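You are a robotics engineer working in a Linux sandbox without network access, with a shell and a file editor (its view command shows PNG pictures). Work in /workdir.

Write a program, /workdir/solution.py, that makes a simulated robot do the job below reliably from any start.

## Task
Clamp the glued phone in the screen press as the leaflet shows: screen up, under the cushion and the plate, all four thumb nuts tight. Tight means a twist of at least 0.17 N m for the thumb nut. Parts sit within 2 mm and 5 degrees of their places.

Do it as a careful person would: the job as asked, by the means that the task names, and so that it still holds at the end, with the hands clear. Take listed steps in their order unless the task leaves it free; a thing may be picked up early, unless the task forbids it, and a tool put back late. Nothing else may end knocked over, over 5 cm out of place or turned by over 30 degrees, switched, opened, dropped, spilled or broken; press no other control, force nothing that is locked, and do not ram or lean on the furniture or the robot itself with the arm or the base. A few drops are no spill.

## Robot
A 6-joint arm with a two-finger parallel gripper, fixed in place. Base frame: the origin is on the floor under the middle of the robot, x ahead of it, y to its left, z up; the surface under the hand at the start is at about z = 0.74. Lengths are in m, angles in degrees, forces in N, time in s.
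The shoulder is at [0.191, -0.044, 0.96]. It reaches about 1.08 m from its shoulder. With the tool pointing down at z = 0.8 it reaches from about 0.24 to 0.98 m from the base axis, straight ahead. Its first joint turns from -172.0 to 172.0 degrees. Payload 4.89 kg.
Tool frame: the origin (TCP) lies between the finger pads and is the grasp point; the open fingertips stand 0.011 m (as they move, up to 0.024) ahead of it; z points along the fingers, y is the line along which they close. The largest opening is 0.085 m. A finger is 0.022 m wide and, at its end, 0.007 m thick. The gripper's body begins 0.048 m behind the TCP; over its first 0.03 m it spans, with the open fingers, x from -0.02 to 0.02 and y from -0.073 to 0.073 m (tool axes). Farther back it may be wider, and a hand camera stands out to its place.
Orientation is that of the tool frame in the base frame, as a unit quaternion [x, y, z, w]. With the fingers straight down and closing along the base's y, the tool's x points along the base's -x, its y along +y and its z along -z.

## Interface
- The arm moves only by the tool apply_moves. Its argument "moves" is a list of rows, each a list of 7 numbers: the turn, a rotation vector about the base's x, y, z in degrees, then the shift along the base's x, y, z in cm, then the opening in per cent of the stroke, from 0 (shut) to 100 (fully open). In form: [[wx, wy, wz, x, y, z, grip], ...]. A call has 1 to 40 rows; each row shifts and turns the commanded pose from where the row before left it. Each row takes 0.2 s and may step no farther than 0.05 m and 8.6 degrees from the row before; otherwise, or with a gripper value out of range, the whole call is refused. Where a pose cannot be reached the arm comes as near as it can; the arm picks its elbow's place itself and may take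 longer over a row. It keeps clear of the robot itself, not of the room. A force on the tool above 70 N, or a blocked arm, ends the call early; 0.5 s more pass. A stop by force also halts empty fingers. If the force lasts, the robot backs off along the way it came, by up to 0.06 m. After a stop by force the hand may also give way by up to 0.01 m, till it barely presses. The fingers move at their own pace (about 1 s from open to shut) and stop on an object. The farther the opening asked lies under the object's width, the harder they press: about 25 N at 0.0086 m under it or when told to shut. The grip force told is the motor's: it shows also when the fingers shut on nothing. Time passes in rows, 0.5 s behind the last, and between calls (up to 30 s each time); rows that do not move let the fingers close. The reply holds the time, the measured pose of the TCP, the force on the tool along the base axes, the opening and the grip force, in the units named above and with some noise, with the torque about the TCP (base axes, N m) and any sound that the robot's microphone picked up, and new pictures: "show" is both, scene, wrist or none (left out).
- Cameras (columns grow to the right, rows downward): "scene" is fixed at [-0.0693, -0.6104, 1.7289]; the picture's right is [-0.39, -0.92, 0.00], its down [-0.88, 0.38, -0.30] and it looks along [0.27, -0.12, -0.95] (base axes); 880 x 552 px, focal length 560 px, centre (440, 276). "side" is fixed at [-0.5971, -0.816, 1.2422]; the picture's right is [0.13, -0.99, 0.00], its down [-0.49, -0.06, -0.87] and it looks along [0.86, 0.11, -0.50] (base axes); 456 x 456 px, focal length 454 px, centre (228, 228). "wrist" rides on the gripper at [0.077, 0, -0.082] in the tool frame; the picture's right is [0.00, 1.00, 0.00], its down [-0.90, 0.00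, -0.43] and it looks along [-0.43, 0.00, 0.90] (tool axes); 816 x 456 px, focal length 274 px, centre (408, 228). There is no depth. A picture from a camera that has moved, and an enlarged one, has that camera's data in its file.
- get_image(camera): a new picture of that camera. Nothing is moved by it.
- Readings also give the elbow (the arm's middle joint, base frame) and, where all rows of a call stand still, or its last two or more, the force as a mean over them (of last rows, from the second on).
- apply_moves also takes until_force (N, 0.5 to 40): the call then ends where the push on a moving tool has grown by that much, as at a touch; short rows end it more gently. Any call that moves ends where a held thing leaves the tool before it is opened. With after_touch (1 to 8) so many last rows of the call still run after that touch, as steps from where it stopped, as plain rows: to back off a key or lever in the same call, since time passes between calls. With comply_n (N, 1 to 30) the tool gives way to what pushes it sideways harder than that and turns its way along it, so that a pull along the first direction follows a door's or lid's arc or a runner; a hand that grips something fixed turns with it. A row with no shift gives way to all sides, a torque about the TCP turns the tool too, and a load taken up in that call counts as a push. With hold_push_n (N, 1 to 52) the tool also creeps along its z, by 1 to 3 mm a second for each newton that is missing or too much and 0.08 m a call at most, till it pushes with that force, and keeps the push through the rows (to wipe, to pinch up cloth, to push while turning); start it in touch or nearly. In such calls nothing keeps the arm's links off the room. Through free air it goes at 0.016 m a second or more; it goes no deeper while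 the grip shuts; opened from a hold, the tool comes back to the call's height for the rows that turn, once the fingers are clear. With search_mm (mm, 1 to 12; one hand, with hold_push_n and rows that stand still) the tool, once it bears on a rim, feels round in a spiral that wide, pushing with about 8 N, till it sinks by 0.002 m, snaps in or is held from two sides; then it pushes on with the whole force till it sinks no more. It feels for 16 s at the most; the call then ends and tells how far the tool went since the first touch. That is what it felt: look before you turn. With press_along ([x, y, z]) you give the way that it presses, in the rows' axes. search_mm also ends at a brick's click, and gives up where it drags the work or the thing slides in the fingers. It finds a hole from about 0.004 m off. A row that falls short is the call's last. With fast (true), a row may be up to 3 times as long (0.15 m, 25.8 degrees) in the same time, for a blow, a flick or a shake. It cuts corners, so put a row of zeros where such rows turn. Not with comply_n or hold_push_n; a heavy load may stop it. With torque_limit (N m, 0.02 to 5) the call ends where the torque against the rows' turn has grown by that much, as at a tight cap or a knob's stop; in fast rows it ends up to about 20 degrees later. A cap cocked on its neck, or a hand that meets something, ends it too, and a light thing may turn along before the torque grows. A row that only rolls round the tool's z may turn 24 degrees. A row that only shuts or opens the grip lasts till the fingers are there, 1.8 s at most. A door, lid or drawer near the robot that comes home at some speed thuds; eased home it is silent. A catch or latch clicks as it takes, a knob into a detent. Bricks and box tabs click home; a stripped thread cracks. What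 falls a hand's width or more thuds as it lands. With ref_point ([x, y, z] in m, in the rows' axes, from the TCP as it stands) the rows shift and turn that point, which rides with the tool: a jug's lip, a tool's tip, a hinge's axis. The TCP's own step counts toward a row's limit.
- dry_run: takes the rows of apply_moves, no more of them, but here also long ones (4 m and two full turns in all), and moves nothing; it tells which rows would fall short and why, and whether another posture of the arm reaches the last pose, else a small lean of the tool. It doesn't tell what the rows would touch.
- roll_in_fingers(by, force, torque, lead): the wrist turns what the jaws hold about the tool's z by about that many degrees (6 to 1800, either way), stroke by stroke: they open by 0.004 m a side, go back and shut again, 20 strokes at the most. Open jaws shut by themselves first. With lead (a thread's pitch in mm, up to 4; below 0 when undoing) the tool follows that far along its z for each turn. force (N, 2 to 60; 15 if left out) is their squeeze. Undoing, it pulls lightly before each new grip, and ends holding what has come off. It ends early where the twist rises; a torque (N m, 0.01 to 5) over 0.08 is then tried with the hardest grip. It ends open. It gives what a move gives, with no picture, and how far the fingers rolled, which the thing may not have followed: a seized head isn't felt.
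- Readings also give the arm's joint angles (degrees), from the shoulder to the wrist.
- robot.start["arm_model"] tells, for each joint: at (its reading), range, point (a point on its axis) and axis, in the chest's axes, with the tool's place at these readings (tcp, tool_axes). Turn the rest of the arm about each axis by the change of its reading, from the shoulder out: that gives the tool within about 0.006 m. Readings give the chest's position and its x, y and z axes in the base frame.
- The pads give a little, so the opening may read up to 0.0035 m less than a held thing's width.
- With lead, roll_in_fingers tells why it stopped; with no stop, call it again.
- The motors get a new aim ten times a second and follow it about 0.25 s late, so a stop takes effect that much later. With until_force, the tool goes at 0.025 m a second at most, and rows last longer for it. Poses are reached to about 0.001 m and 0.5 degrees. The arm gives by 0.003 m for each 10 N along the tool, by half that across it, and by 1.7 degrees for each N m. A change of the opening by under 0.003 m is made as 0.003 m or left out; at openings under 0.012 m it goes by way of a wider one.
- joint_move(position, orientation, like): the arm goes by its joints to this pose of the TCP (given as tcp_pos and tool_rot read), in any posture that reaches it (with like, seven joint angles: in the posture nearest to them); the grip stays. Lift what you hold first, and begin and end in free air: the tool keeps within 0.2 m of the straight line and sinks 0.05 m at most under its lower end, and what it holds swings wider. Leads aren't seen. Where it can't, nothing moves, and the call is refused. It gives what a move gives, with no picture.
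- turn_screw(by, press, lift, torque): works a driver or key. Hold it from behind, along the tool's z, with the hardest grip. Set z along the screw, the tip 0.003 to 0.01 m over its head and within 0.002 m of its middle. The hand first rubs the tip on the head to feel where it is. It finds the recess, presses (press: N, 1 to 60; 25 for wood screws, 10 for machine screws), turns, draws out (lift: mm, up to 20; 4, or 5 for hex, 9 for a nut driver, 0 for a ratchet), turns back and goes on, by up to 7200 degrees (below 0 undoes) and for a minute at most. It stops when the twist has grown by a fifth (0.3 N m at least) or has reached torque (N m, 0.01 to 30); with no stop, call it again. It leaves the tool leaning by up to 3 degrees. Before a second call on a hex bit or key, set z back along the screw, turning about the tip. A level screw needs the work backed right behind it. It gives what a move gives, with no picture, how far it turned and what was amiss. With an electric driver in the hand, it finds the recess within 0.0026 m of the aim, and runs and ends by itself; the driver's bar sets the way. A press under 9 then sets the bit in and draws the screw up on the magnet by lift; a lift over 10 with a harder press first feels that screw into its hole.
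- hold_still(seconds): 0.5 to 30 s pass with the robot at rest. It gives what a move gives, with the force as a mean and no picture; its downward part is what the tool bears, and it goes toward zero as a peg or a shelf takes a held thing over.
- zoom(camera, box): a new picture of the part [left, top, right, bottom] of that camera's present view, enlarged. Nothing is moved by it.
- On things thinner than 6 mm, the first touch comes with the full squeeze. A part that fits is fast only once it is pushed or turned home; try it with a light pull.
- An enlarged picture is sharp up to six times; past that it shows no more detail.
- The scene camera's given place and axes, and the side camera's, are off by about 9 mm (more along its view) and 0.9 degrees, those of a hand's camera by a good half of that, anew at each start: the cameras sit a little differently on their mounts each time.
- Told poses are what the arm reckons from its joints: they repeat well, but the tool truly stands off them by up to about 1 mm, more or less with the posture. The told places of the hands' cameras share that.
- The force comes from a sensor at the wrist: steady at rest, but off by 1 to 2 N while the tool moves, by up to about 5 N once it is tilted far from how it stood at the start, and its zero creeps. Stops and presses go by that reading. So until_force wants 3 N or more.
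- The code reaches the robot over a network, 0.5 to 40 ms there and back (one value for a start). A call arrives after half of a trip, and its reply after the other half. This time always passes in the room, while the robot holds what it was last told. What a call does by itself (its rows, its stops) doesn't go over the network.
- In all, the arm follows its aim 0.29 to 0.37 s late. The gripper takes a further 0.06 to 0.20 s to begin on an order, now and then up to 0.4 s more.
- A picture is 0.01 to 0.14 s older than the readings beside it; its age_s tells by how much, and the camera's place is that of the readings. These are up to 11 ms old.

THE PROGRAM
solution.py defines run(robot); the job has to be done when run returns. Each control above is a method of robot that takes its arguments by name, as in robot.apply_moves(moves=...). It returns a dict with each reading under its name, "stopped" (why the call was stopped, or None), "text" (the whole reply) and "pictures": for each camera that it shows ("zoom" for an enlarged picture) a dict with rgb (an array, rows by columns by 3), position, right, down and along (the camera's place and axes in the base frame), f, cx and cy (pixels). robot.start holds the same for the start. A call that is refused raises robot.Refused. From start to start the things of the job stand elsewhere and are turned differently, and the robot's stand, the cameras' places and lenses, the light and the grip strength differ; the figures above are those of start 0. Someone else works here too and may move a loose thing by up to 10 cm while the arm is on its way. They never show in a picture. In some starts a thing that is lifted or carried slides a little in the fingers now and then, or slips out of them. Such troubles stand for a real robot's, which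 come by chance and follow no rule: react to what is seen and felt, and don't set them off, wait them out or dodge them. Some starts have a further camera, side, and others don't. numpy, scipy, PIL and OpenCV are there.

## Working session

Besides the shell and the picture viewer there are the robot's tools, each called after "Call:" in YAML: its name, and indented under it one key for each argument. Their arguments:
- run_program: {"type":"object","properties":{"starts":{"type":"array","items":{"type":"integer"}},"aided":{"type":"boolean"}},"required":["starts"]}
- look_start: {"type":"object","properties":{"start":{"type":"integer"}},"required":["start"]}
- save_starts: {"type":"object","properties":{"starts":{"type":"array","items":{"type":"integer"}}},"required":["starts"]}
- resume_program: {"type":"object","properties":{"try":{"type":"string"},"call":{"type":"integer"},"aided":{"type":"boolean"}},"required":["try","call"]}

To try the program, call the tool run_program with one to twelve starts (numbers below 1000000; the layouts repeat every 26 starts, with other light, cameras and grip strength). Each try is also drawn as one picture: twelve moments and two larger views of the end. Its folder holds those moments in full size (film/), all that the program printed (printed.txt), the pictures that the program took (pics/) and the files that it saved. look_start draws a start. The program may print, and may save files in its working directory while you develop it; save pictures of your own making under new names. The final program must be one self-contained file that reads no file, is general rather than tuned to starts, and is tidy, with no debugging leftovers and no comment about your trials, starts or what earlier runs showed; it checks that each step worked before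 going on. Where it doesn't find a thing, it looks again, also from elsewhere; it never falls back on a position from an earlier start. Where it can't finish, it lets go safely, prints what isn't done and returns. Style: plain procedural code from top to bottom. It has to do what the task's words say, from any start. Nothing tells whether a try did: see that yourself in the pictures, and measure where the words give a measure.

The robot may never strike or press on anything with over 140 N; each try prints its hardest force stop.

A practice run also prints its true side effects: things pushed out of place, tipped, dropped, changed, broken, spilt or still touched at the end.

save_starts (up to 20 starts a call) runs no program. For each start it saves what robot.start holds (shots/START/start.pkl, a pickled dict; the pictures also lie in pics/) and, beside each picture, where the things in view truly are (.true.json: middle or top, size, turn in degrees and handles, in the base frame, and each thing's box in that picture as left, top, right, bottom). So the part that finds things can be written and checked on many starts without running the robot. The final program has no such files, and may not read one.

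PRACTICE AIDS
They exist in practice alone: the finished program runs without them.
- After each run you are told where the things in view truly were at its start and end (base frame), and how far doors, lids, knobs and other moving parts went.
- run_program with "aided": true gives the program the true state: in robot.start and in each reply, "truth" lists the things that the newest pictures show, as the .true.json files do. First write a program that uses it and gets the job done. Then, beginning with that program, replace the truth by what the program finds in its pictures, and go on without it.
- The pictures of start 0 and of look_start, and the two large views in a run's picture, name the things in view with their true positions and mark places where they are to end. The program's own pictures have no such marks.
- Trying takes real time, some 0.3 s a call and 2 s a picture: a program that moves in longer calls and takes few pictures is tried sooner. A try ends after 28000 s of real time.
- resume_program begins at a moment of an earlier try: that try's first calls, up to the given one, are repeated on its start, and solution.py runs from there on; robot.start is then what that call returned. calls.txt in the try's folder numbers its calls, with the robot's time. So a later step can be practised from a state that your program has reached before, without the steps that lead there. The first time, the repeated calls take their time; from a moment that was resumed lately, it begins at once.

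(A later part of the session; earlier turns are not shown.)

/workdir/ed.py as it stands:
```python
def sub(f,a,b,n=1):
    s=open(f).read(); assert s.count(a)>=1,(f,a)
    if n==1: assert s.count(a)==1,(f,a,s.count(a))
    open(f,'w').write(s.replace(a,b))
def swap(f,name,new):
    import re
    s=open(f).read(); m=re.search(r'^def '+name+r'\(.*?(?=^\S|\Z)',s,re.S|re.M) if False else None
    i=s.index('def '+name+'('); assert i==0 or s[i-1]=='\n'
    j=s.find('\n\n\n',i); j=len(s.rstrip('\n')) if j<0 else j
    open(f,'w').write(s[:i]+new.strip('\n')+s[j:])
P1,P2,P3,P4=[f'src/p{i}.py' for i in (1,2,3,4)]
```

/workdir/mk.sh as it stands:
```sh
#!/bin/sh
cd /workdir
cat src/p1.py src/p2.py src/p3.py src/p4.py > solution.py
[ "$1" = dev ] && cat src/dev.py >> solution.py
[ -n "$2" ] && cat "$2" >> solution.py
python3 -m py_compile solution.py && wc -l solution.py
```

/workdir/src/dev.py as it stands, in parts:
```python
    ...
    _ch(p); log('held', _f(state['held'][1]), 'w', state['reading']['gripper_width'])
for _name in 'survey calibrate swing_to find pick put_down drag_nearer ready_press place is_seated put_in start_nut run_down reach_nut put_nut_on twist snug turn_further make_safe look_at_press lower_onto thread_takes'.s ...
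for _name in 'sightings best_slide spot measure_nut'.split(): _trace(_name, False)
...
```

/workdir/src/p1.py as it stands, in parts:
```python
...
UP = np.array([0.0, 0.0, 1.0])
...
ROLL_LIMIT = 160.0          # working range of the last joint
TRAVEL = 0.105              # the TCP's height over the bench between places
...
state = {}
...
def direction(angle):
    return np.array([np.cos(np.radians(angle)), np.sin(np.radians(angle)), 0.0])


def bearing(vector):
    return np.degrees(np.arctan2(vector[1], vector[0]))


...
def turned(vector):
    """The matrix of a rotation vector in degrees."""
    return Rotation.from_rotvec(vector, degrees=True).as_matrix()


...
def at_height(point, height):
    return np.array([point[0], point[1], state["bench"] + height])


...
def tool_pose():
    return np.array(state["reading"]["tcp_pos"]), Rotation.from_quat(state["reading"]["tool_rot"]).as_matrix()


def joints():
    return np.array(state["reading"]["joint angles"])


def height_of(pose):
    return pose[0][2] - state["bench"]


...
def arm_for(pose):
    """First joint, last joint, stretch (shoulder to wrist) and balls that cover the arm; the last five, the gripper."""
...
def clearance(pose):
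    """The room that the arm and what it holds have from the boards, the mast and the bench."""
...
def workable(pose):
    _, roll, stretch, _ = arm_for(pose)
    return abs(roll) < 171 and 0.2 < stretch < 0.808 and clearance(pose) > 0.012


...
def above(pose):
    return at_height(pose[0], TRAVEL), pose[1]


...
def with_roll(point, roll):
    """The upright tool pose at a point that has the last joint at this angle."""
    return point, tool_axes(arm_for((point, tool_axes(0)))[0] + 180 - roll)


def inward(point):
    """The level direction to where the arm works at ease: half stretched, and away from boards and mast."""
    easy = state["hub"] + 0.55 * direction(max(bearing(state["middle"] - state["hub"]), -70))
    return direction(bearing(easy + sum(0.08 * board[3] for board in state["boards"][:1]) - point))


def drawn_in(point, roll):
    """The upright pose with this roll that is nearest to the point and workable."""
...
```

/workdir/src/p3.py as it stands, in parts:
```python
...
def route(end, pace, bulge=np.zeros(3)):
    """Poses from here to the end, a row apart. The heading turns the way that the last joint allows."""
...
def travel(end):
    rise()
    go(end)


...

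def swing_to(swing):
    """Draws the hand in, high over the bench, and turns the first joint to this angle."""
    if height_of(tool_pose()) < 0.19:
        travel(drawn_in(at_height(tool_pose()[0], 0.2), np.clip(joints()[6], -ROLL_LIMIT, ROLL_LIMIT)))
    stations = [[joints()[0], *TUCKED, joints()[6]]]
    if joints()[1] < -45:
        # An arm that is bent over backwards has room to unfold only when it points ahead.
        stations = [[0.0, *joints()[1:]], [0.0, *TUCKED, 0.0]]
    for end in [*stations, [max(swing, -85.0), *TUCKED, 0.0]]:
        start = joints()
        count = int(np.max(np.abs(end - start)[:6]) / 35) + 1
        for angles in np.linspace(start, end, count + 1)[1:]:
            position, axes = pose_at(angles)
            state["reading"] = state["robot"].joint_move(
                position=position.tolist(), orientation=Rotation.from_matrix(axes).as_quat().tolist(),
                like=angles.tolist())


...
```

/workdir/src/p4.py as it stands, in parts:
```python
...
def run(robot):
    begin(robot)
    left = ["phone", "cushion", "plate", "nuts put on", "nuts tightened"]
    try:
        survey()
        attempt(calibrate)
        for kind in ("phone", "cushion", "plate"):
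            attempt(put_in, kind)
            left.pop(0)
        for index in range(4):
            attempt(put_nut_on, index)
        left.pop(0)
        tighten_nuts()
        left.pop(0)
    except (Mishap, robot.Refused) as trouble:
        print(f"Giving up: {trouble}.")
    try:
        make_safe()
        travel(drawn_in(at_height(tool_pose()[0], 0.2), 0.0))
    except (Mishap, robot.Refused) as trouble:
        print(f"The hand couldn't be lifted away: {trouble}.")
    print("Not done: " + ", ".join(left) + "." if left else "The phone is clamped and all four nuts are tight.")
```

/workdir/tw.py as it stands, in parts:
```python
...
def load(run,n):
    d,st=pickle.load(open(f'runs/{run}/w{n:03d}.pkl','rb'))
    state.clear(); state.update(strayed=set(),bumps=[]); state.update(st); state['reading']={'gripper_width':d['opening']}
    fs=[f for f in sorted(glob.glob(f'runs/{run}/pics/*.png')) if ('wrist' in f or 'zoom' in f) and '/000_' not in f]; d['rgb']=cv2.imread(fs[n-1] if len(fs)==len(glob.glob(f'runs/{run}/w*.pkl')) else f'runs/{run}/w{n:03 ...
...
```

```bash
cd /workdir && cat > t32.py <<'E'
import pickle,numpy as np
for f in ('p1','p2','p3','p4'): exec(open(f'src/{f}.py').read())
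d,st=pickle.load(open('runs/023_start1/w014.pkl','rb'))
state.update(st); state['held']=None
def setpose(p):
    sw,roll,_,_=arm_for(p)
    state['reading']={'tcp_pos':p[0].tolist(),'tool_rot':Rotation.from_matrix(p[1]).as_quat().tolist(),'joint angles':[sw,0,0,0,0,0,roll],'gripper_width':0.085}
def best(end):
    pace, middle = 0.045, (end[0] + tool_pose()[0]) / 2
    room = min(0.015, clearance(tool_pose()), clearance(end)) - 0.003
    routes = [route(end, pace, size * way) for size in (0.0, 0.04, 0.08, 0.13, 0.2)
              for way in (inward(middle), direction(bearing(middle - state["hub"])))]
    i=max(range(len(routes)), key=lambda i: min(room, *map(leeway, routes[i])))
    setpose(end)
    return i,round(min(map(leeway,routes[i])),3)
state['boards']=[]
for y in (-0.6,-0.7,-0.75,-0.8,-0.85):
  for x in (-0.3,-0.25,-0.2,-0.15,-0.1):
    p=with_roll(at_height((x,y),TRAVEL),0)
    if not workable(p): print(x,y,'not workable',round(arm_for(p)[0]),round(clearance(p),3)); continue
    setpose(p); high=drawn_in(at_height(p[0],0.2),0)
    a=best(high)
    setpose(p); b=best(above(high)); c=best(high)
    print(x,y,round(arm_for(p)[0]),round(clearance(p),3),np.round(high[0],2),'direct',a,'two',b,c)
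E
python3 t32.py
```

```text
-0.3 -0.6 not workable -132 -0.046
-0.25 -0.6 not workable -129 -0.066
-0.2 -0.6 not workable -125 -0.075
-0.15 -0.6 not workable -121 -0.059
-0.1 -0.6 not workable -117 -0.042
-0.3 -0.7 not workable -127 0.01
-0.25 -0.7 not workable -124 -0.003
-0.2 -0.7 not workable -121 -0.011
-0.15 -0.7 not workable -117 -0.012
-0.1 -0.7 not workable -114 -0.008
-0.3 -0.75 -125 0.042 [-0.3  -0.75  0.94] direct (0, np.float64(0.027)) two (0, np.float64(0.042)) (0, np.float64(0.027))
-0.25 -0.75 -122 0.031 [ 0.03 -0.62  0.94] direct (9, np.float64(-0.006)) two (7, np.float64(-0.003)) (0, np.float64(0.002))
-0.2 -0.75 -119 0.023 [ 0.04 -0.63  0.94] direct (9, np.float64(-0.0)) two (5, np.float64(0.001)) (0, np.float64(0.004))
-0.15 -0.75 -116 0.021 [ 0.05 -0.63  0.94] direct (9, np.float64(0.005)) two (3, np.float64(0.005)) (0, np.float64(0.007))
-0.1 -0.75 -112 0.023 [ 0.06 -0.64  0.94] direct (7, np.float64(0.008)) two (3, np.float64(0.012)) (0, np.float64(0.01))
-0.3 -0.8 -123 0.076 [-0.3  -0.8   0.94] direct (0, np.float64(0.021)) two (0, np.float64(0.042)) (0, np.float64(0.021))
-0.25 -0.8 -120 0.065 [-0.25 -0.8   0.94] direct (0, np.float64(0.039)) two (0, np.float64(0.061)) (0, np.float64(0.039))
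-0.2 -0.8 -117 0.058 [-0.2  -0.8   0.94] direct (0, np.float64(0.045)) two (0, np.float64(0.058)) (0, np.float64(0.045))
-0.15 -0.8 -114 0.055 [-0.15 -0.8   0.94] direct (0, np.float64(0.04)) two (0, np.float64(0.055)) (0, np.float64(0.04))
-0.1 -0.8 -111 0.056 [-0.1  -0.8   0.94] direct (0, np.float64(0.04)) two (0, np.float64(0.056)) (0, np.float64(0.04))
-0.3 -0.85 not workable -121 0.117
-0.25 -0.85 -119 0.104 [-0.23 -0.83  0.94] direct (0, np.float64(0.017)) two (0, np.float64(0.039)) (0, np.float64(0.017))
-0.2 -0.85 -116 0.095 [-0.19 -0.84  0.94] direct (0, np.float64(0.017)) two (0, np.float64(0.039)) (0, np.float64(0.017))
-0.15 -0.85 -113 0.091 [-0.15 -0.85  0.94] direct (0, np.float64(0.022)) two (0, np.float64(0.044)) (0, np.float64(0.022))
-0.1 -0.85 -110 0.09 [-0.1  -0.85  0.94] direct (0, np.float64(0.033)) two (0, np.float64(0.054)) (0, np.float64(0.033))
```

```bash
cd /workdir && cp -r src src_bak_2110 && python3 - <<'E'
exec(open('ed.py').read())
sub(P3,'''def swing_to(swing):
    """Draws the hand in, high over the bench, and turns the first joint to this angle."""
    if height_of(tool_pose()) < 0.19:
        travel(drawn_in(at_height(tool_pose()[0], 0.2), np.clip(joints()[6], -ROLL_LIMIT, ROLL_LIMIT)))
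''','''def withdraw():
    """Lifts the hand high over the bench. An elbow that is beside the mast first swings away from it."""
    roll, hub = np.clip(joints()[6], -ROLL_LIMIT, ROLL_LIMIT), state["hub"]
    if joints()[0] < -105:
        travel(drawn_in(at_height(hub + turned(UP * (-100 - joints()[0])) @ (tool_pose()[0] - hub), TRAVEL), roll))
    travel(drawn_in(at_height(tool_pose()[0], 0.2), roll))


def swing_to(swing):
    """Draws the hand in, high over the bench, and turns the first joint to this angle."""
    if height_of(tool_pose()) < 0.19:
        withdraw()
''')
sub(P4,'''        travel(drawn_in(at_height(tool_pose()[0], 0.2), 0.0))
    except''','''        withdraw()
    except''')
sub('src/dev.py','put_down drag_nearer','put_down push_off move_nut withdraw drag_nearer')
E
./mk.sh dev stress2.py
```

```text
1685 solution.py
```

Call:
run_program:
  starts: [1,18,21,23,24,4,7,0,8,10,16,20]

```text
start 1: the program ran to its end; ended at 1672 s after 645 calls; force stops 2, the hardest at 70 N; side effects: none; picture: runs/025_start1/film.png
truly, at the start (base frame, m): press base middle [0.111, -0.688, 0.767], turned 65.0 degrees; glued phone middle [-0.06, -0.835, 0.745], turned -102.0 degrees; press cushion middle [0.095, -0.94, 0.744], turned -154.0 degrees; press plate middle [0.221, -0.475, 0.756], turned 173.0 degrees; thumb nut middle [0.181, -0.821, 0.747], turned 16.0 degrees; thumb nut middle [0.341, -0.713, 0.747], turned -130.0 degrees; thumb nut middle [0.27, -0.819, 0.747], turned 62.0 degrees; thumb nut middle [0.312, -0.852, 0.747], turned 48.0 degrees
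truly, at the end (base frame, m): press base middle [0.111, -0.688, 0.767], turned 65.0 degrees; glued phone middle [0.111, -0.689, 0.762], turned -115.0 degrees; press cushion middle [0.111, -0.689, 0.771], turned -115.0 degrees; press plate middle [0.111, -0.689, 0.792], turned -115.0 degrees; thumb nut middle [0.181, -0.821, 0.747], turned 16.0 degrees; thumb nut middle [0.341, -0.713, 0.747], turned -130.0 degrees; thumb nut middle [0.27, -0.819, 0.747], turned 62.0 degrees; thumb nut middle [0.312, -0.852, 0.747], turned 48.0 degrees; leaflet middle [0.361, -1.043, 0.873], turned -139.0 degrees; new keypad middle [0.451, -0.437, 0.757], turned -135.0 degrees; small parts mat middle [0.481, -0.466, 0.746], turned -135.0 degrees
Mishap: forced drop of the phone.
Mishap: forced drop of the cushion.
Mishap: the cushion can't be gripped.
Mishap: the cushion can't be gripped.
Mishap: the cushion can't be gripped.
Mishap: the cushion can't be gripped.
Mishap: the cushion can't be gripped.
Mishap: forced drop of the cushion.
Mishap: forced drop of the plate.
Mishap: forced drop of the plate.
Mishap: the plate is no longer where it was seen.
plate in 1672.2

start 18: the program ran to its end; ended at 400 s after 204 calls; force stops 0; side effects: none; picture: runs/025_start18/film.png
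truly, at the start (base frame, m): press base middle [0.487, 0.494, 0.767], turned -108.0 degrees; glued phone middle [0.536, 0.743, 0.745], turned -161.0 degrees; press cushion middle [0.787, 0.7, 0.744], turned 120.0 degrees; press plate middle [0.286, 0.557, 0.756], turned 174.0 degrees; thumb nut middle [0.176, 0.712, 0.747], turned -176.0 degrees; thumb nut middle [0.29, 0.751, 0.747], turned -111.0 degrees; thumb nut middle [0.373, 0.749, 0.747], turned -119.0 degrees; thumb nut middle [0.663, 0.666, 0.747], turned -35.0 degrees; new keypad middle [0.04, 0.578, 0.757], turned 0.0 degrees; small parts mat middle [0.04, 0.62, 0.746], turned 0.0 degrees; new screen middle [0.04, 0.662, 0.756], turned 0.0 degrees; worn keypad middle [-0.12, 0.594, 0.77], turned 0.0 degrees; front shell middle [-0.12, 0.62, 0.77], turned 0.0 degrees
truly, at the end (base frame, m): press base middle [0.487, 0.494, 0.767], turned -108.0 degrees; glued phone middle [0.487, 0.494, 0.762], turned 72.0 degrees; press cushion middle [0.487, 0.494, 0.771], turned 72.0 degrees; press plate middle [0.486, 0.494, 0.792], turned -108.0 degrees; thumb nut middle [0.176, 0.712, 0.747], turned -176.0 degrees; thumb nut middle [0.29, 0.751, 0.747], turned -111.0 degrees; thumb nut middle [0.373, 0.749, 0.747], turned -119.0 degrees; thumb nut middle [0.663, 0.666, 0.747], turned -35.0 degrees; leaflet middle [0.407, 0.935, 0.873], turned 3.0 degrees
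Mishap: forced drop of the phone.
Mishap: forced drop of the cushion.
Mishap: forced drop of the cushion.
Mishap: forced drop of the plate.
Mishap: forced drop of the plate.
plate in 400.2

start 21: the program ran to its end; ended at 3811 s after 1258 calls; force stops 0; side effects: none; picture: runs/025_start21/film.png
truly, at the start (base frame, m): press base middle [0.573, -0.744, 0.767], turned 52.0 degrees; glued phone middle [0.793, -0.592, 0.745], turned -101.0 degrees; press cushion middle [0.527, -0.503, 0.744], turned -31.0 degrees; press plate middle [0.759, -0.325, 0.756], turned -168.0 degrees; thumb nut middle [0.607, -0.395, 0.747], turned 157.0 degrees; thumb nut middle [0.834, -0.152, 0.747], turned 54.0 degrees; thumb nut middle [0.864, -0.2, 0.747], turned 85.0 degrees; thumb nut middle [0.696, -0.17, 0.747], turned 157.0 degrees; new keypad middle [0.678, -0.04, 0.757], turned -90.0 degrees; small parts mat middle [0.72, -0.04, 0.746], turned -90.0 degrees; new screen middle [0.762, -0.04, 0.756], turned -90.0 degrees; worn keypad middle [0.694, 0.12, 0.77], turned -90.0 degrees; front shell middle [0.72, 0.12, 0.77], turned -90.0 degrees; cracked screen middle [0.746, 0.12, 0.769], turned -90.0 degrees
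truly, at the end (base frame, m): press base middle [0.603, -0.621, 0.767], turned 42.0 degrees; glued phone middle [0.603, -0.621, 0.762], turned -138.0 degrees; press cushion middle [0.604, -0.62, 0.771], turned 42.0 degrees; press plate middle [0.737, -0.653, 0.783], turned -89.0 degrees; thumb nut middle [0.607, -0.395, 0.747], turned 157.0 degrees; thumb nut middle [0.834, -0.152, 0.747], turned 54.0 degrees; thumb nut middle [0.864, -0.2, 0.747], turned 85.0 degrees; thumb nut middle [0.696, -0.17, 0.747], turned 157.0 degrees; new screen middle [0.762, -0.04, 0.756], turned -90.0 degrees; leaflet middle [1.059, 0.138, 0.873], turned -83.0 degrees; small parts mat middle [0.72, -0.04, 0.746], turned -90.0 degrees; new keypad middle [0.678, -0.04, 0.757], turned -90.0 degrees; cracked screen middle [0.746, 0.12, 0.769], turned -90.0 degrees; front shell middle [0.72, 0.12, 0.77], turned -90.0 degrees; worn keypad middle [0.694, 0.12, 0.77], turned -90.0 degrees; leaflet middle [1.009, -0.529, 0.873], turned -93.0 degrees
Mishap: forced drop of the phone.
Mishap: the phone can't be gripped.
Mishap: the phone can't be gripped.
Mishap: the fingers didn't meet the phone.
Mishap: the phone can't be gripped.
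Mishap: the phone can't be gripped.
Mishap: the phone can't be gripped.
Mishap: the phone can't be gripped.
Mishap: forced drop of the cushion.
Mishap: forced drop of the cushion.
Mishap: forced drop of the plate.
Mishap: forced drop of the plate.
Mishap: the plate can't be gripped.
Mishap: the plate can't be gripped.
Mishap: the plate can't be gripped.
Mishap: the plate can't be gripped.
Mishap: the plate can't be gripped.
Mishap: the plate can't be gripped.
Mishap: the plate is no longer where it was seen.
Mishap: the arm doesn't reach a pose.
Giving up: it failed ten times.
Not done: plate, nuts put on, nuts tightened.
sim 3811s real 4847s pics 305

start 23: the program ran to its end; ended at 475 s after 234 calls; force stops 0; side effects: none; picture: runs/025_start23/film.png
truly, at the start (base frame, m): press base middle [0.58, -0.42, 0.767], turned 41.0 degrees; glued phone middle [0.509, -0.646, 0.745], turned -96.0 degrees; press cushion middle [0.744, -0.714, 0.744], turned 142.0 degrees; press plate middle [0.468, -0.165, 0.756], turned -126.0 degrees; thumb nut middle [0.73, -0.24, 0.747], turned 42.0 degrees; thumb nut middle [0.684, -0.597, 0.747], turned 17.0 degrees; thumb nut middle [0.71, -0.179, 0.747], turned 179.0 degrees; thumb nut middle [0.79, -0.137, 0.747], turned 150.0 degrees
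truly, at the end (base frame, m): press base middle [0.58, -0.42, 0.767], turned 41.0 degrees; glued phone middle [0.58, -0.42, 0.762], turned -139.0 degrees; press cushion middle [0.58, -0.42, 0.771], turned -139.0 degrees; press plate middle [0.581, -0.42, 0.792], turned -139.0 degrees; thumb nut middle [0.73, -0.24, 0.747], turned 42.0 degrees; thumb nut middle [0.684, -0.597, 0.747], turned 17.0 degrees; thumb nut middle [0.71, -0.179, 0.747], turned 179.0 degrees; thumb nut middle [0.79, -0.137, 0.747], turned 150.0 degrees; leaflet middle [0.908, -0.394, 0.873], turned -84.0 degrees; new keypad middle [0.578, 0.01, 0.757], turned -90.0 degrees; small parts mat middle [0.62, 0.01, 0.746], turned -90.0 degrees; new screen middle [0.662, 0.01, 0.756], turned -90.0 degrees
Mishap: forced drop of the phone.
Mishap: forced drop of the cushion.
Mishap: forced drop of the cushion.
Mishap: the cushion slipped out of the fingers.
Mishap: the plate slipped out of the fingers.
Mishap: forced drop of the plate.
Mishap: forced drop of the plate.
plate in 475.5

start 24: the program ran to its end; ended at 2600 s after 844 calls; force stops 0; side effects: none; picture: runs/025_start24/film.png
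truly, at the start (base frame, m): press base middle [0.138, -0.774, 0.767], turned -135.0 degrees; glued phone middle [-0.044, -0.744, 0.745], turned -120.0 degrees; press cushion middle [0.02, -0.878, 0.744], turned -38.0 degrees; press plate middle [0.253, -0.543, 0.756], turned -71.0 degrees; thumb nut middle [0.23, -0.851, 0.747], turned 0.0 degrees; thumb nut middle [0.484, -0.648, 0.747], turned 57.0 degrees; thumb nut middle [0.363, -0.672, 0.747], turned 72.0 degrees; thumb nut middle [0.081, -0.685, 0.747], turned 125.0 degrees; new keypad middle [0.451, -0.437, 0.757], turned -135.0 degrees; small parts mat middle [0.481, -0.467, 0.746], turned -135.0 degrees; new screen middle [0.511, -0.496, 0.756], turned -135.0 degrees; worn keypad middle [0.576, -0.335, 0.77], turned -135.0 degrees
truly, at the end (base frame, m): press base middle [0.138, -0.774, 0.767], turned -135.0 degrees; glued phone middle [0.138, -0.774, 0.762], turned -135.0 degrees; press cushion middle [0.138, -0.774, 0.771], turned 45.0 degrees; press plate middle [0.214, -0.836, 0.782], turned -135.0 degrees; thumb nut middle [0.299, -0.831, 0.747], turned -90.0 degrees; thumb nut middle [0.484, -0.648, 0.747], turned 57.0 degrees; thumb nut middle [0.363, -0.672, 0.747], turned 72.0 degrees; thumb nut middle [0.081, -0.685, 0.747], turned 125.0 degrees; leaflet middle [0.37, -1.011, 0.873], turned -125.0 degrees; new screen middle [0.511, -0.496, 0.756], turned -135.0 degrees
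Mishap: forced drop of the phone.
Mishap: the cushion is no longer where it was seen.
Mishap: forced drop of the cushion.
Mishap: forced drop of the cushion.
Mishap: forced drop of the plate.
Mishap: the plate is no longer where it was seen.
Mishap: the plate can't be gripped.
Mishap: the plate can't be gripped.
Mishap: the plate is no longer where it was seen.
Mishap: the plate can't be gripped.
Mishap: the plate can't be gripped.
Mishap: the plate can't be gripped.
Mishap: the plate can't be gripped.
Mishap: the plate can't be gripped.
Giving up: it failed ten times.
Not done: plate, nuts put on, nuts tightened.
sim 2600s real 3730s pics 206

start 4: the program ran to its end; ended at 525 s after 226 calls; force stops 0; side effects: none; picture: runs/025_start4/film.png
truly, at the start (base frame, m): press base middle [0.683, 0.057, 0.767], turned -142.0 degrees; glued phone middle [0.83, 0.263, 0.745], turned -105.0 degrees; press cushion middle [1.004, -0.04, 0.744], turned 175.0 degrees; press plate middle [0.59, 0.271, 0.756], turned -149.0 degrees; thumb nut middle [0.717, 0.562, 0.747], turned 152.0 degrees; thumb nut middle [0.884, 0.127, 0.747], turned 96.0 degrees; thumb nut middle [0.709, 0.391, 0.747], turned 174.0 degrees; thumb nut middle [0.919, 0.026, 0.747], turned -132.0 degrees
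truly, at the end (base frame, m): press base middle [0.683, 0.057, 0.767], turned -142.0 degrees; glued phone middle [0.683, 0.057, 0.762], turned -142.0 degrees; press cushion middle [0.683, 0.058, 0.771], turned -142.0 degrees; press plate middle [0.684, 0.058, 0.792], turned -142.0 degrees; thumb nut middle [0.717, 0.562, 0.747], turned 152.0 degrees; thumb nut middle [0.884, 0.127, 0.747], turned 96.0 degrees; thumb nut middle [0.709, 0.391, 0.747], turned 174.0 degrees; thumb nut middle [0.919, 0.026, 0.747], turned -132.0 degrees
Mishap: forced drop of the phone.
Mishap: forced drop of the cushion.
Mishap: forced drop of the cushion.
Mishap: forced drop of the plate.
Mishap: forced drop of the plate.
plate in 524.9

start 7: the program ran to its end; ended at 2986 s after 842 calls; force stops 0; side effects: none; picture: runs/025_start7/film.png
truly, at the start (base frame, m): press base middle [0.611, -0.456, 0.767], turned -171.0 degrees; glued phone middle [0.429, -0.667, 0.745], turned -2.0 degrees; press cushion middle [0.666, -0.624, 0.744], turned -93.0 degrees; press plate middle [0.593, -0.231, 0.756], turned 31.0 degrees; thumb nut middle [0.846, -0.172, 0.747], turned 178.0 degrees; thumb nut middle [0.763, -0.395, 0.747], turned 168.0 degrees; thumb nut middle [0.731, -0.145, 0.747], turned -63.0 degrees; thumb nut middle [0.44, -0.446, 0.747], turned 57.0 degrees; worn keypad middle [0.594, 0.12, 0.77], turned -90.0 degrees; front shell middle [0.62, 0.12, 0.77], turned -90.0 degrees; cracked screen middle [0.646, 0.12, 0.769], turned -90.0 degrees; scrap tray middle [0.625, 0.32, 0.752], turned -90.0 degrees; new keypad middle [0.578, -0.04, 0.757], turned -90.0 degrees; new screen middle [0.662, -0.04, 0.756], turned -90.0 degrees; small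 parts mat middle [0.62, -0.04, 0.746], turned -90.0 degrees; leaflet middle [0.934, 0.12, 0.873], turned -90.0 degrees
truly, at the end (base frame, m): press base middle [0.611, -0.456, 0.767], turned -171.0 degrees; glued phone middle [0.612, -0.456, 0.762], turned 9.0 degrees; press cushion middle [0.612, -0.456, 0.771], turned -170.0 degrees; press plate middle [0.621, -0.539, 0.786], turned 9.0 degrees; thumb nut middle [0.846, -0.172, 0.747], turned 178.0 degrees; thumb nut middle [0.763, -0.395, 0.747], turned 168.0 degrees; thumb nut middle [0.731, -0.145, 0.747], turned -63.0 degrees; thumb nut middle [0.44, -0.446, 0.747], turned 57.0 degrees; leaflet middle [0.919, -0.485, 0.873], turned -84.0 degrees
Mishap: forced drop of the phone.
Mishap: forced drop of the cushion.
Mishap: the cushion slipped out of the fingers.
Mishap: forced drop of the plate.
Mishap: the plate slipped out of the fingers.
Mishap: the plate can't be gripped.
Mishap: the plate can't be gripped.
Mishap: the plate can't be gripped.
Mishap: the plate can't be gripped.
Mishap: the plate can't be gripped.
Mishap: the plate can't be gripped.
Mishap: the plate can't be gripped.
Mishap: the plate can't be gripped.
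Giving up: it failed ten times.
Not done: plate, nuts put on, nuts tightened.
sim 2986s real 4328s pics 201

start 0: the program ran to its end; ended at 428 s after 163 calls; force stops 0; side effects: none; picture: runs/025_start0/film.png
truly, at the start (base frame, m): press base middle [0.237, -0.769, 0.767], turned 128.0 degrees; glued phone middle [-0.11, -0.728, 0.745], turned -29.0 degrees; press cushion middle [0.06, -0.854, 0.744], turned 14.0 degrees; press plate middle [0.345, -0.649, 0.756], turned 150.0 degrees; thumb nut middle [0.514, -0.644, 0.747], turned -112.0 degrees; thumb nut middle [0.378, -0.523, 0.747], turned -102.0 degrees; thumb nut middle [0.195, -0.878, 0.747], turned 98.0 degrees; thumb nut middle [0.07, -0.646, 0.747], turned 103.0 degrees
truly, at the end (base frame, m): press base middle [0.237, -0.769, 0.767], turned 128.0 degrees; glued phone middle [0.154, -0.796, 0.752], turned -53.0 degrees; press cushion middle [0.06, -0.854, 0.744], turned 14.0 degrees; press plate middle [0.345, -0.649, 0.756], turned 150.0 degrees; thumb nut middle [0.514, -0.644, 0.747], turned -112.0 degrees; thumb nut middle [0.378, -0.523, 0.747], turned -102.0 degrees; thumb nut middle [0.195, -0.878, 0.747], turned 98.0 degrees; thumb nut middle [0.07, -0.646, 0.747], turned 103.0 degrees; new keypad middle [0.451, -0.437, 0.757], turned -135.0 degrees; new screen middle [0.511, -0.496, 0.756], turned -135.0 degrees; small parts mat middle [0.481, -0.467, 0.746], turned -135.0 degrees; front shell middle [0.594, -0.354, 0.77], turned -135.0 degrees; worn keypad middle [0.576, -0.335, 0.77], turned -135.0 degrees; cracked screen middle [0.612, -0.372, 0.769], turned -135.0 degrees; leaflet middle [0.816, -0.575, 0.873], turned -135.0 degrees;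 scrap tray middle [0.739, -0.216, 0.752], turned -135.0 degrees
Mishap: forced drop of the phone.
Mishap: the fingers met something beside the phone.
Mishap: the phone is no longer where it was seen.
Mishap: the phone is no longer where it was seen.
Mishap: the fingers met something beside the phone.
Mishap: the phone is no longer where it was seen.
Mishap: the phone is no longer where it was seen.
Mishap: the phone is no longer where it was seen.
Mishap: the phone is no longer where it was seen.
Mishap: the phone is no longer where it was seen.
Giving up: it failed ten times.
Not done: phone, cushion, plate, nuts put on, nuts tightened.
sim 428s real 1014s pics 52

start 8: the program ran to its end; ended at 500 s after 236 calls; force stops 0; side effects: none; picture: runs/025_start8/film.png
truly, at the start (base frame, m): press base middle [0.346, -0.739, 0.767], turned -58.0 degrees; glued phone middle [-0.08, -0.809, 0.745], turned 11.0 degrees; press cushion middle [0.097, -0.867, 0.744], turned -59.0 degrees; press plate middle [0.114, -0.648, 0.756], turned -173.0 degrees; thumb nut middle [0.218, -0.767, 0.747], turned -126.0 degrees; thumb nut middle [0.447, -0.601, 0.747], turned 131.0 degrees; thumb nut middle [0.274, -0.89, 0.747], turned 144.0 degrees; thumb nut middle [0.189, -0.854, 0.747], turned 43.0 degrees
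truly, at the end (base frame, m): press base middle [0.345, -0.739, 0.767], turned -58.0 degrees; glued phone middle [0.345, -0.739, 0.762], turned -58.0 degrees; press cushion middle [0.344, -0.739, 0.771], turned -58.0 degrees; press plate middle [0.345, -0.74, 0.792], turned 122.0 degrees; thumb nut middle [0.188, -0.782, 0.747], turned -123.0 degrees; thumb nut middle [0.447, -0.601, 0.747], turned 131.0 degrees; thumb nut middle [0.276, -0.888, 0.747], turned 149.0 degrees; thumb nut middle [0.189, -0.854, 0.747], turned 43.0 degrees; leaflet middle [0.388, -1.027, 0.873], turned -137.0 degrees; new screen middle [0.511, -0.496, 0.756], turned -135.0 degrees; small parts mat middle [0.481, -0.466, 0.746], turned -135.0 degrees; new keypad middle [0.451, -0.437, 0.757], turned -135.0 degrees
Mishap: forced drop of the phone.
Mishap: the cushion is no longer where it was seen.
Mishap: forced drop of the cushion.
Mishap: forced drop of the cushion.
Mishap: forced drop of the plate.
Mishap: the plate slipped out of the fingers.
Mishap: forced drop of the plate.
plate in 500.3

start 10: the program ran to its end; ended at 660 s after 290 calls; force stops 0; side effects: none; picture: runs/025_start10/film.png
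truly, at the start (base frame, m): press base middle [0.818, -0.01, 0.767], turned -4.0 degrees; glued phone middle [0.539, -0.056, 0.745], turned -38.0 degrees; press cushion middle [0.876, -0.24, 0.744], turned 18.0 degrees; press plate middle [1.064, -0.018, 0.756], turned 19.0 degrees; thumb nut middle [0.793, -0.141, 0.747], turned -123.0 degrees; thumb nut middle [1.041, -0.178, 0.747], turned 170.0 degrees; thumb nut middle [0.87, -0.115, 0.747], turned -74.0 degrees; thumb nut middle [0.69, -0.075, 0.747], turned 101.0 degrees; frame glue carton middle [0.39, -0.475, 0.78], turned 174.0 degrees
truly, at the end (base frame, m): press base middle [0.818, -0.01, 0.767], turned -4.0 degrees; glued phone middle [0.818, -0.009, 0.762], turned 176.0 degrees; press cushion middle [0.817, -0.01, 0.771], turned 175.0 degrees; press plate middle [0.817, -0.01, 0.792], turned -4.0 degrees; thumb nut middle [0.782, -0.161, 0.747], turned -101.0 degrees; thumb nut middle [1.041, -0.178, 0.747], turned 170.0 degrees; thumb nut middle [0.843, -0.153, 0.751], turned -49.0 degrees; thumb nut middle [0.69, -0.075, 0.747], turned 101.0 degrees; leaflet middle [0.859, -0.444, 0.873], turned 175.0 degrees
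Mishap: forced drop of the phone.
Mishap: the phone slipped out of the fingers.
Mishap: the cushion slipped out of the fingers.
Mishap: forced drop of the cushion.
Mishap: forced drop of the plate.
Mishap: forced drop of the plate.
plate in 659.9

start 16: the program ran to its end; ended at 383 s after 195 calls; force stops 0; side effects: none; picture: runs/025_start16/film.png
truly, at the start (base frame, m): press base middle [0.405, -0.568, 0.767], turned 85.0 degrees; glued phone middle [0.751, -0.563, 0.745], turned -90.0 degrees; press cushion middle [0.591, -0.767, 0.744], turned 125.0 degrees; press plate middle [0.65, -0.363, 0.756], turned 61.0 degrees; thumb nut middle [0.574, -0.532, 0.747], turned 141.0 degrees; thumb nut middle [0.802, -0.448, 0.747], turned -126.0 degrees; thumb nut middle [0.508, -0.506, 0.747], turned -47.0 degrees; thumb nut middle [0.789, -0.325, 0.747], turned 87.0 degrees; new keypad middle [0.578, -0.04, 0.757], turned -90.0 degrees; new screen middle [0.662, -0.04, 0.756], turned -90.0 degrees; small parts mat middle [0.62, -0.04, 0.746], turned -90.0 degrees; worn keypad middle [0.594, 0.12, 0.77], turned -90.0 degrees; front shell middle [0.62, 0.12, 0.77], turned -90.0 degrees; cracked screen middle [0.646, 0.12, 0.769], turned -90.0 degrees
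truly, at the end (base frame, m): press base middle [0.405, -0.568, 0.767], turned 85.0 degrees; glued phone middle [0.405, -0.569, 0.762], turned -95.0 degrees; press cushion middle [0.405, -0.569, 0.771], turned -95.0 degrees; press plate middle [0.404, -0.569, 0.792], turned 85.0 degrees; thumb nut middle [0.574, -0.532, 0.747], turned 141.0 degrees; thumb nut middle [0.802, -0.448, 0.747], turned -126.0 degrees; thumb nut middle [0.511, -0.501, 0.747], turned -39.0 degrees; thumb nut middle [0.789, -0.325, 0.747], turned 87.0 degrees
Mishap: forced drop of the phone.
Mishap: forced drop of the cushion.
Mishap: forced drop of the cushion.
Mishap: forced drop of the plate.
Mishap: forced drop of the plate.
plate in 383.4

start 20: the program ran to its end; ended at 557 s after 265 calls; force stops 0; side effects: none; picture: runs/025_start20/film.png
truly, at the start (base frame, m): press base middle [0.587, -0.527, 0.767], turned 179.0 degrees; glued phone middle [0.531, -0.728, 0.745], turned 153.0 degrees; press cushion middle [0.752, -0.687, 0.744], turned 46.0 degrees; press plate middle [0.469, -0.179, 0.756], turned -19.0 degrees; thumb nut middle [0.586, -0.302, 0.747], turned -118.0 degrees; thumb nut middle [0.759, -0.195, 0.747], turned 101.0 degrees; thumb nut middle [0.433, -0.351, 0.747], turned -40.0 degrees; thumb nut middle [0.738, -0.531, 0.747], turned 121.0 degrees
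truly, at the end (base frame, m): press base middle [0.587, -0.527, 0.767], turned 179.0 degrees; glued phone middle [0.587, -0.527, 0.762], turned 179.0 degrees; press cushion middle [0.588, -0.528, 0.771], turned -1.0 degrees; press plate middle [0.588, -0.528, 0.792], turned 0.0 degrees; thumb nut middle [0.586, -0.302, 0.747], turned -118.0 degrees; thumb nut middle [0.759, -0.195, 0.747], turned 101.0 degrees; thumb nut middle [0.433, -0.351, 0.747], turned -40.0 degrees; thumb nut middle [0.738, -0.531, 0.747], turned 121.0 degrees; leaflet middle [0.907, -0.383, 0.873], turned -90.0 degrees
Mishap: the phone is no longer where it was seen.
Mishap: forced drop of the phone.
Mishap: forced drop of the cushion.
Mishap: forced drop of the cushion.
Mishap: the plate slipped out of the fingers.
Mishap: forced drop of the plate.
Mishap: forced drop of the plate.
Mishap: the plate slipped out of the fingers.
plate in 557.2
```

```bash
cd /workdir; for s in 7 24 21; do echo == $s; grep -v -E "^ *[0-9.]* *(fit|sightings)" runs/025_start$s/log.txt | grep -A400 "DROP plate" | grep -v -E " go \(" | cut -c1-170 | head -42; done
```

```text
== 7
  254.2      DROP plate [-0.005 -0.044  0.   ]
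  256.7      !! place Mishap('forced drop of the plate')
  256.7    !! put_in Mishap('forced drop of the plate')
  256.7  make_safe
  257.8  look_at_press
  259.1  put_in plate
  259.1    is_seated plate
  267.6    <- False
  267.6    ready_press
  267.6    find plate
  269.6      spot pic37 plate (0.6136,-0.5012,0.7397 y-175.5 t0.0) -> (0.6140,-0.4964,0.7928 y6.0 t16.4)
  269.6    <- (0.6140,-0.4964,0.7928 y6.0 t16.4)
  269.6    pick plate (0.6140,-0.4964,0.7928 y6.0 t16.4) [[0 0 0] [180 0 0]]
  282.8      send 17 {'until_force': 4.0} (0.6125,-0.4864,0.8294 y6.4 t16.3) F [1.1, -0.3, -0.5] w 0.0401 
  285.3    place plate
  286.4      !! place Mishap('the plate slipped out of the fingers')
  286.4    !! put_in Mishap('the plate slipped out of the fingers')
  286.4  make_safe
  287.5  put_in plate
  287.5    is_seated plate
  295.4    <- False
  295.4    ready_press
  295.4    find plate
  301.0      spot pic41 plate (0.6619,-0.4019,0.7397 y0.0 t0.0) -> None
  301.0      swing_to -10.43
  301.0        withdraw
  336.6      spot pic42 plate (0.6259,-0.5519,0.7397 y10.0 t0.0) -> (0.6193,-0.5237,0.7747 y9.3 t39.6)
  336.6    <- (0.6193,-0.5237,0.7747 y9.3 t39.6)
  336.6    drag_nearer plate (0.6193,-0.5237,0.7747 y9.3 t39.6)
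  336.6      best_slide plate (0.6193,-0.5237,0.7397 y9.3 t0.0) <lambda> -> [-0.05, -0.0559, 0.0]
  367.7      send 24 {'until_force': 4.0} (0.6226,-0.5463,0.8286 y-69.6 t10.0) F [0.9, -0.7, -0.8] w 0.0 stopped in row 11: the force on the tool changed by as much as wa
  372.5      send 21 {'hold_push_n': 6, 'press_along': [0, 0, -1]} (0.5733,-0.6012,0.7794 y-69.6 t10.0) F [0.9, -0.4, -0.7] w 0.0 
  373.8    find plate
  377.8      spot pic44 plate (0.5692,-0.5796,0.7747 y9.3 t39.6) -> (0.6204,-0.5239,0.7742 y9.5 t39.4)
  377.8    <- (0.6204,-0.5239,0.7742 y9.5 t39.4)
  377.8    drag_nearer plate (0.6204,-0.5239,0.7742 y9.5 t39.4)
  377.8      best_slide plate (0.6204,-0.5239,0.7397 y9.5 t0.0) <lambda> -> [-0.0112, -0.0539, 0.0]
  398.4      send 24 {'until_force': 4.0} (0.6245,-0.5465,0.8282 y-70.0 t10.1) F [0.9, -0.3, -0.6] w 0.0 stopped in row 11: the force on the tool changed by as much as wa
  402.2      send 16 {'hold_push_n': 6, 'press_along': [0, 0, -1]} (0.6127,-0.5993,0.7928 y-70.1 t9.6) F [0.9, -0.1, -0.9] w 0.0 
  403.3    find plate
  407.2      spot pic46 plate (0.6092,-0.5777,0.7742 y9.5 t39.4) -> (0.6199,-0.5239,0.7742 y9.5 t39.2)
  407.2    <- (0.6199,-0.5239,0.7742 y9.5 t39.2)
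== 24
  341.9      DROP plate [ 0.011 -0.053  0.   ]
  344.5      !! place Mishap('forced drop of the plate')
  344.5    !! put_in Mishap('forced drop of the plate')
  344.5  make_safe
  345.7  look_at_press
  347.2  put_in plate
  347.2    is_seated plate
  355.6    <- False
  355.6    ready_press
  355.6    find plate
  357.7      spot pic48 plate (0.1816,-0.8038,0.7400 y34.9 t0.0) -> (0.1852,-0.8103,0.7881 y44.0 t56.9)
  357.7    <- (0.1852,-0.8103,0.7881 y44.0 t56.9)
  357.7    drag_nearer plate (0.1852,-0.8103,0.7881 y44.0 t56.9)
  357.7      best_slide plate (0.1852,-0.8103,0.7400 y44.0 t0.0) <lambda> -> [-0.0239, -0.092, 0.0]
  392.1      send 24 {'until_force': 4.0} (0.2066,-0.8349,0.8271 y-100.3 t9.9) F [0.4, -0.6, 0.7] w 0.0 stopped in row 20: the force on the tool changed by as much as was
  397.9      send 26 {'hold_push_n': 6, 'press_along': [0, 0, -1]} (0.1823,-0.9256,0.7742 y-100.3 t9.8) F [0.2, 0.2, 0.5] w 0.0 
  399.1    find plate
  401.4      spot pic50 plate (0.1613,-0.9022,0.7881 y44.0 t56.9) -> (0.1888,-0.8138,0.7762 y45.0 t41.8)
  401.4    <- (0.1888,-0.8138,0.7762 y45.0 t41.8)
  401.4    drag_nearer plate (0.1888,-0.8138,0.7762 y45.0 t41.8)
  401.4      best_slide plate (0.1888,-0.8138,0.7400 y45.0 t0.0) <lambda> -> [0.0014, -0.075, 0.0]
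  431.2      send 25 {'until_force': 4.0} (0.2035,-0.8317,0.8305 y-100.3 t10.2) F [0.3, -0.1, 0.8] w 0.0 stopped in row 11: the force on the tool changed by as much as wa
  436.0      send 21 {'hold_push_n': 6, 'press_along': [0, 0, -1]} (0.2058,-0.9052,0.7879 y-100.3 t10.1) F [0.2, 0.8, -0.4] w 0.0 
  437.0    find plate
  439.3      spot pic52 plate (0.1902,-0.8888,0.7762 y45.0 t41.8) -> (0.1889,-0.8134,0.7762 y44.8 t41.4)
  439.3    <- (0.1889,-0.8134,0.7762 y44.8 t41.4)
  439.3    drag_nearer plate (0.1889,-0.8134,0.7762 y44.8 t41.4)
  439.3      best_slide plate (0.1889,-0.8134,0.7400 y44.8 t0.0) <lambda> -> [0.0014, -0.075, 0.0]
  470.6      send 25 {'until_force': 4.0} (0.2028,-0.8320,0.8312 y-99.7 t10.3) F [0.7, -0.6, 0.0] w 0.0 stopped in row 11: the force on the tool changed by as much as was
  475.4      send 21 {'hold_push_n': 6, 'press_along': [0, 0, -1]} (0.2040,-0.9055,0.7888 y-100.2 t10.1) F [0.6, -0.2, 0.0] w 0.0 
  476.4    find plate
  478.8      spot pic54 plate (0.1903,-0.8884,0.7762 y44.8 t41.4) -> None
  505.3      spot pic55 plate (0.5017,-0.5001,0.7400 y10.0 t0.0) -> None
  526.1      spot pic56 plate (0.5227,-0.3471,0.7400 y140.0 t0.0) -> None
  544.6      spot pic57 plate (0.1957,-0.7161,0.7400 y130.0 t0.0) -> (0.2050,-0.8232,0.7933 y55.3 t62.0)
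  544.6    <- (0.2050,-0.8232,0.7933 y55.3 t62.0)
  544.6    drag_nearer plate (0.2050,-0.8232,0.7933 y55.3 t62.0)
  544.6      best_slide plate (0.2050,-0.8232,0.7400 y55.3 t0.0) <lambda> -> [0.0892, 0.1014, 0.0]
  569.4      !! drag_nearer Mishap('the plate is no longer where it was seen')
  569.4    !! put_in Mishap('the plate is no longer where it was seen')
  569.4  make_safe
  570.9  put_in plate
== 21
 1605.0      DROP plate [ 0.013 -0.04   0.   ]
 1607.8      !! place Mishap('forced drop of the plate')
 1607.8    !! put_in Mishap('forced drop of the plate')
 1607.8  make_safe
 1609.1  look_at_press
 1610.4  put_in plate
 1610.4    is_seated plate
 1618.7    <- False
 1618.7    ready_press
 1618.7    find plate
 1620.8      spot pic166 plate (0.6402,-0.6417,0.7399 y-135.3 t0.0) -> None
 1641.6      spot pic167 plate (1.1617,-0.0819,0.7399 y95.0 t0.0) -> None
 1658.2      spot pic168 plate (0.6127,-0.5499,0.7399 y45.0 t0.0) -> None
 1674.8      spot pic169 plate (0.4717,-0.1959,0.7399 y110.0 t0.0) -> None
 1674.8      swing_to -13.87
 1674.8        withdraw
 1693.0      spot pic170 plate (0.6547,-0.6579,0.7399 y45.0 t0.0) -> (0.6405,-0.6420,0.7928 y44.5 t17.0)
 1693.0    <- (0.6405,-0.6420,0.7928 y44.5 t17.0)
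 1693.0    pick plate (0.6405,-0.6420,0.7928 y44.5 t17.0) [[0 0 0] [180 0 0]]
 1704.8      send 17 {'until_force': 4.0} (0.6330,-0.6347,0.8273 y-135.2 t16.8) F [0.6, -0.9, 0.6] w 0.0405 
 1707.4    place plate
 1710.0      held (-0.0010,-0.0003,0.0365 y0.1 t0.3) w 0.0179
 1713.4      DROP plate [-0.009 -0.057  0.   ]
 1715.9      !! place Mishap('forced drop of the plate')
 1715.9    !! put_in Mishap('forced drop of the plate')
 1715.9  make_safe
 1717.2  put_in plate
 1717.2    is_seated plate
 1725.2    <- False
 1725.2    ready_press
 1725.2    find plate
 1732.9      spot pic175 plate (1.1617,-0.0819,0.7399 y95.0 t0.0) -> None
 1732.9      swing_to -13.87
 1732.9        withdraw
 1761.4      spot pic176 plate (0.6607,-0.6969,0.7399 y45.0 t0.0) -> None
 1784.3      spot pic177 plate (1.1617,-0.0819,0.7399 y95.0 t0.0) -> None
 1784.3      swing_to -103.9
 1784.3        withdraw
 1814.7      spot pic178 plate (0.6607,-0.6969,0.7399 y45.0 t0.0) -> (0.6413,-0.6752,0.7766 y41.9 t40.7)
 1814.7    <- (0.6413,-0.6752,0.7766 y41.9 t40.7)
 1814.7    drag_nearer plate (0.6413,-0.6752,0.7766 y41.9 t40.7)
 1814.7      best_slide plate (0.6413,-0.6752,0.7399 y41.9 t0.0) <lambda> -> [0.0943, 0.123, 0.0]
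```

```bash
cd /workdir && grep -v -E "^ *[0-9.]* *(fit|sightings)" runs/025_start0/log.txt | grep -A400 "DROP phone" | cut -c1-170 | head -70
```

```text
   74.2      DROP phone [0.017 0.077 0.   ]
   76.8      !! place Mishap('forced drop of the phone')
   76.8    !! put_in Mishap('forced drop of the phone')
   76.8  make_safe
   78.1  look_at_press
   79.7    go (0.2356,-0.7703,0.8448 y127.3 t0.0) miss [ 0.2 -0.  -0.1] 0.62 1.6s j7 -34 cl 0.124
   79.7  put_in phone
   79.7    is_seated phone
   81.2      go (0.2356,-0.7705,0.8448 y127.2 t0.0) miss [ 0.1  0.1 -0.1] 0.25 1.5s j7 -34 cl 0.125
   87.5      go (0.2355,-0.7703,0.8448 y-52.7 t0.0) miss [ 0.1 -0.1 -0.1] 0.12 6.3s j7 146 cl 0.124
   87.5    <- False
   87.5    ready_press
   87.5    find phone
   89.6      go (0.1622,-0.8038,0.8448 y-55.0 t0.0) miss [ 0.5 -0.1  0.3] 0.34 2.1s j7 143 cl 0.115
   89.6      spot pic12 phone (0.1622,-0.8038,0.7398 y125.0 t0.0) -> (0.1541,-0.7949,0.7480 y126.9 t15.0)
   89.6    <- (0.1541,-0.7949,0.7480 y126.9 t15.0)
   89.6    pick phone (0.1541,-0.7949,0.7480 y126.9 t15.0) [[0 0 0] [0 0 0.012] [0 0 -0.012] [180 0 0] [180 0 0.012] [180 0 -0.012]]
   92.8      go (0.1564,-0.8077,0.8448 y-53.1 t15.0) miss [-0.9  0.1  0.3] 0.22 3.2s j7 136 cl 0.118
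   94.4      go (0.1564,-0.8077,0.7908 y-53.1 t15.0) miss [0.3 0.3 0.2] 0.26 1.6s j7 136 cl 0.090
   96.2      go (0.1561,-0.8080,0.7896 y-52.9 t14.9) miss [-0.2  0.1 -0.1] 0.24 1.8s j7 136 cl 0.087
   99.2      send 11 {'until_force': 4.0} (0.1559,-0.8080,0.7733 y-52.6 t14.5) F [-0.8, 1.7, 2.1] w 0.0736 stopped in row 11: the force on the tool changed by as much as 
   99.2      !! pick Mishap('the fingers met something beside the phone')
   99.2    !! put_in Mishap('the fingers met something beside the phone')
   99.2  make_safe
  101.6  put_in phone
  101.6    is_seated phone
  103.2      go (0.2358,-0.7703,0.8448 y-52.7 t0.0) miss [-0.  -0.2  0.1] 0.19 1.6s j7 146 cl 0.125
  109.6      go (0.2358,-0.7702,0.8448 y127.3 t0.0) miss [ 0.   0.  -0.6] 0.12 6.4s j7 -34 cl 0.125
  109.6    <- False
  109.6    ready_press
  109.6    find phone
  116.8      go (0.6093,-0.3763,0.8448 y135.0 t0.0) miss [-0.2 -0.1 -0.3] 0.41 7.2s j7 -1 cl 0.145
  116.8      spot pic16 phone (0.6093,-0.3763,0.7398 y135.0 t0.0) -> (0.4937,-0.4420,0.7654 y135.9 t2.2)
  116.8    <- (0.4937,-0.4420,0.7654 y135.9 t2.2)
  116.8    pick phone (0.4937,-0.4420,0.7654 y135.9 t2.2) [[0 0 0] [0 0 0.012] [0 0 -0.012] [180 0 0] [180 0 0.012] [180 0 -0.012]]
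  128.6      go (0.4930,-0.4417,0.8448 y135.9 t2.2) miss [-0.2 -0.3  0.2] 0.23 11.8s j7 -15 cl 0.142
  129.9      go (0.4930,-0.4417,0.8070 y135.9 t2.2) miss [ 0.1 -0.5 -0.2] 0.38 1.3s j7 -14 cl 0.104
  129.9      !! pick Mishap('the phone is no longer where it was seen')
  129.9    !! put_in Mishap('the phone is no longer where it was seen')
  129.9  make_safe
  132.7  look_at_press
  135.9    go (0.2357,-0.7702,0.8448 y127.2 t0.0) miss [-0.9 -0.3 -0.3] 0.26 3.2s j7 -34 cl 0.124
  135.9  put_in phone
  135.9    is_seated phone
  137.4      go (0.2356,-0.7699,0.8448 y127.3 t0.0) miss [ 0.5  0.  -0.4] 0.41 1.5s j7 -34 cl 0.124
  143.8      go (0.2356,-0.7703,0.8448 y-52.8 t0.0) miss [ 0.4  0.4 -0.1] 0.39 6.4s j7 146 cl 0.124
  143.8    <- False
  143.8    ready_press
  143.8    find phone
  147.6      go (0.4937,-0.4420,0.8448 y-44.1 t0.0) miss [ 0.6 -0.   0.1] 0.37 3.8s j7 166 cl 0.145
  147.6      spot pic21 phone (0.4937,-0.4420,0.7654 y135.9 t2.2) -> (0.4861,-0.4809,0.7568 y134.1 t0.0)
  147.6    <- (0.4861,-0.4809,0.7568 y134.1 t0.0)
  147.6    pick phone (0.4861,-0.4809,0.7568 y134.1 t0.0) [[0 0 0] [0 0 0.012] [0 0 -0.012] [180 0 0] [180 0 0.012] [180 0 -0.012]]
  161.0      go (0.4861,-0.4809,0.8448 y-45.9 t0.0) miss [-0.8  0.1 -0.2] 0.33 13.4s j7 165 cl 0.145
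  162.8      go (0.4861,-0.4809,0.7984 y-45.9 t0.0) miss [0.8 0.4 0.5] 0.18 1.8s j7 165 cl 0.099
  162.8      !! pick Mishap('the phone is no longer where it was seen')
  162.8    !! put_in Mishap('the phone is no longer where it was seen')
  162.8  make_safe
  165.7  put_in phone
  165.7    is_seated phone
  168.8      go (0.2357,-0.7704,0.8448 y-52.7 t0.0) miss [-0.3  0.5 -0.2] 0.47 3.1s j7 146 cl 0.125
  175.2      go (0.2353,-0.7703,0.8448 y127.3 t0.0) miss [-0.1  0.6 -0.2] 0.38 6.4s j7 -34 cl 0.124
  175.2    <- False
  175.2    ready_press
  175.2    find phone
  178.8      go (0.4861,-0.4809,0.8448 y134.1 t0.0) miss [ 0.8 -0.2 -0.1] 0.18 3.6s j7 -14 cl 0.145
  178.8      spot pic25 phone (0.4861,-0.4809,0.7568 y134.1 t0.0) -> (0.5524,-0.3722,0.7593 y137.4 t33.8)
  178.8    <- (0.5524,-0.3722,0.7593 y137.4 t33.8)
  178.8    push_off phone (0.5524,-0.3722,0.7593 y137.4 t33.8)
  193.9      go (0.5608,-0.3622,0.8448 y139.9 t0.0) miss [-0.2 -0.2  0.2] 0.29 15.1s j7 -8 cl 0.145
```

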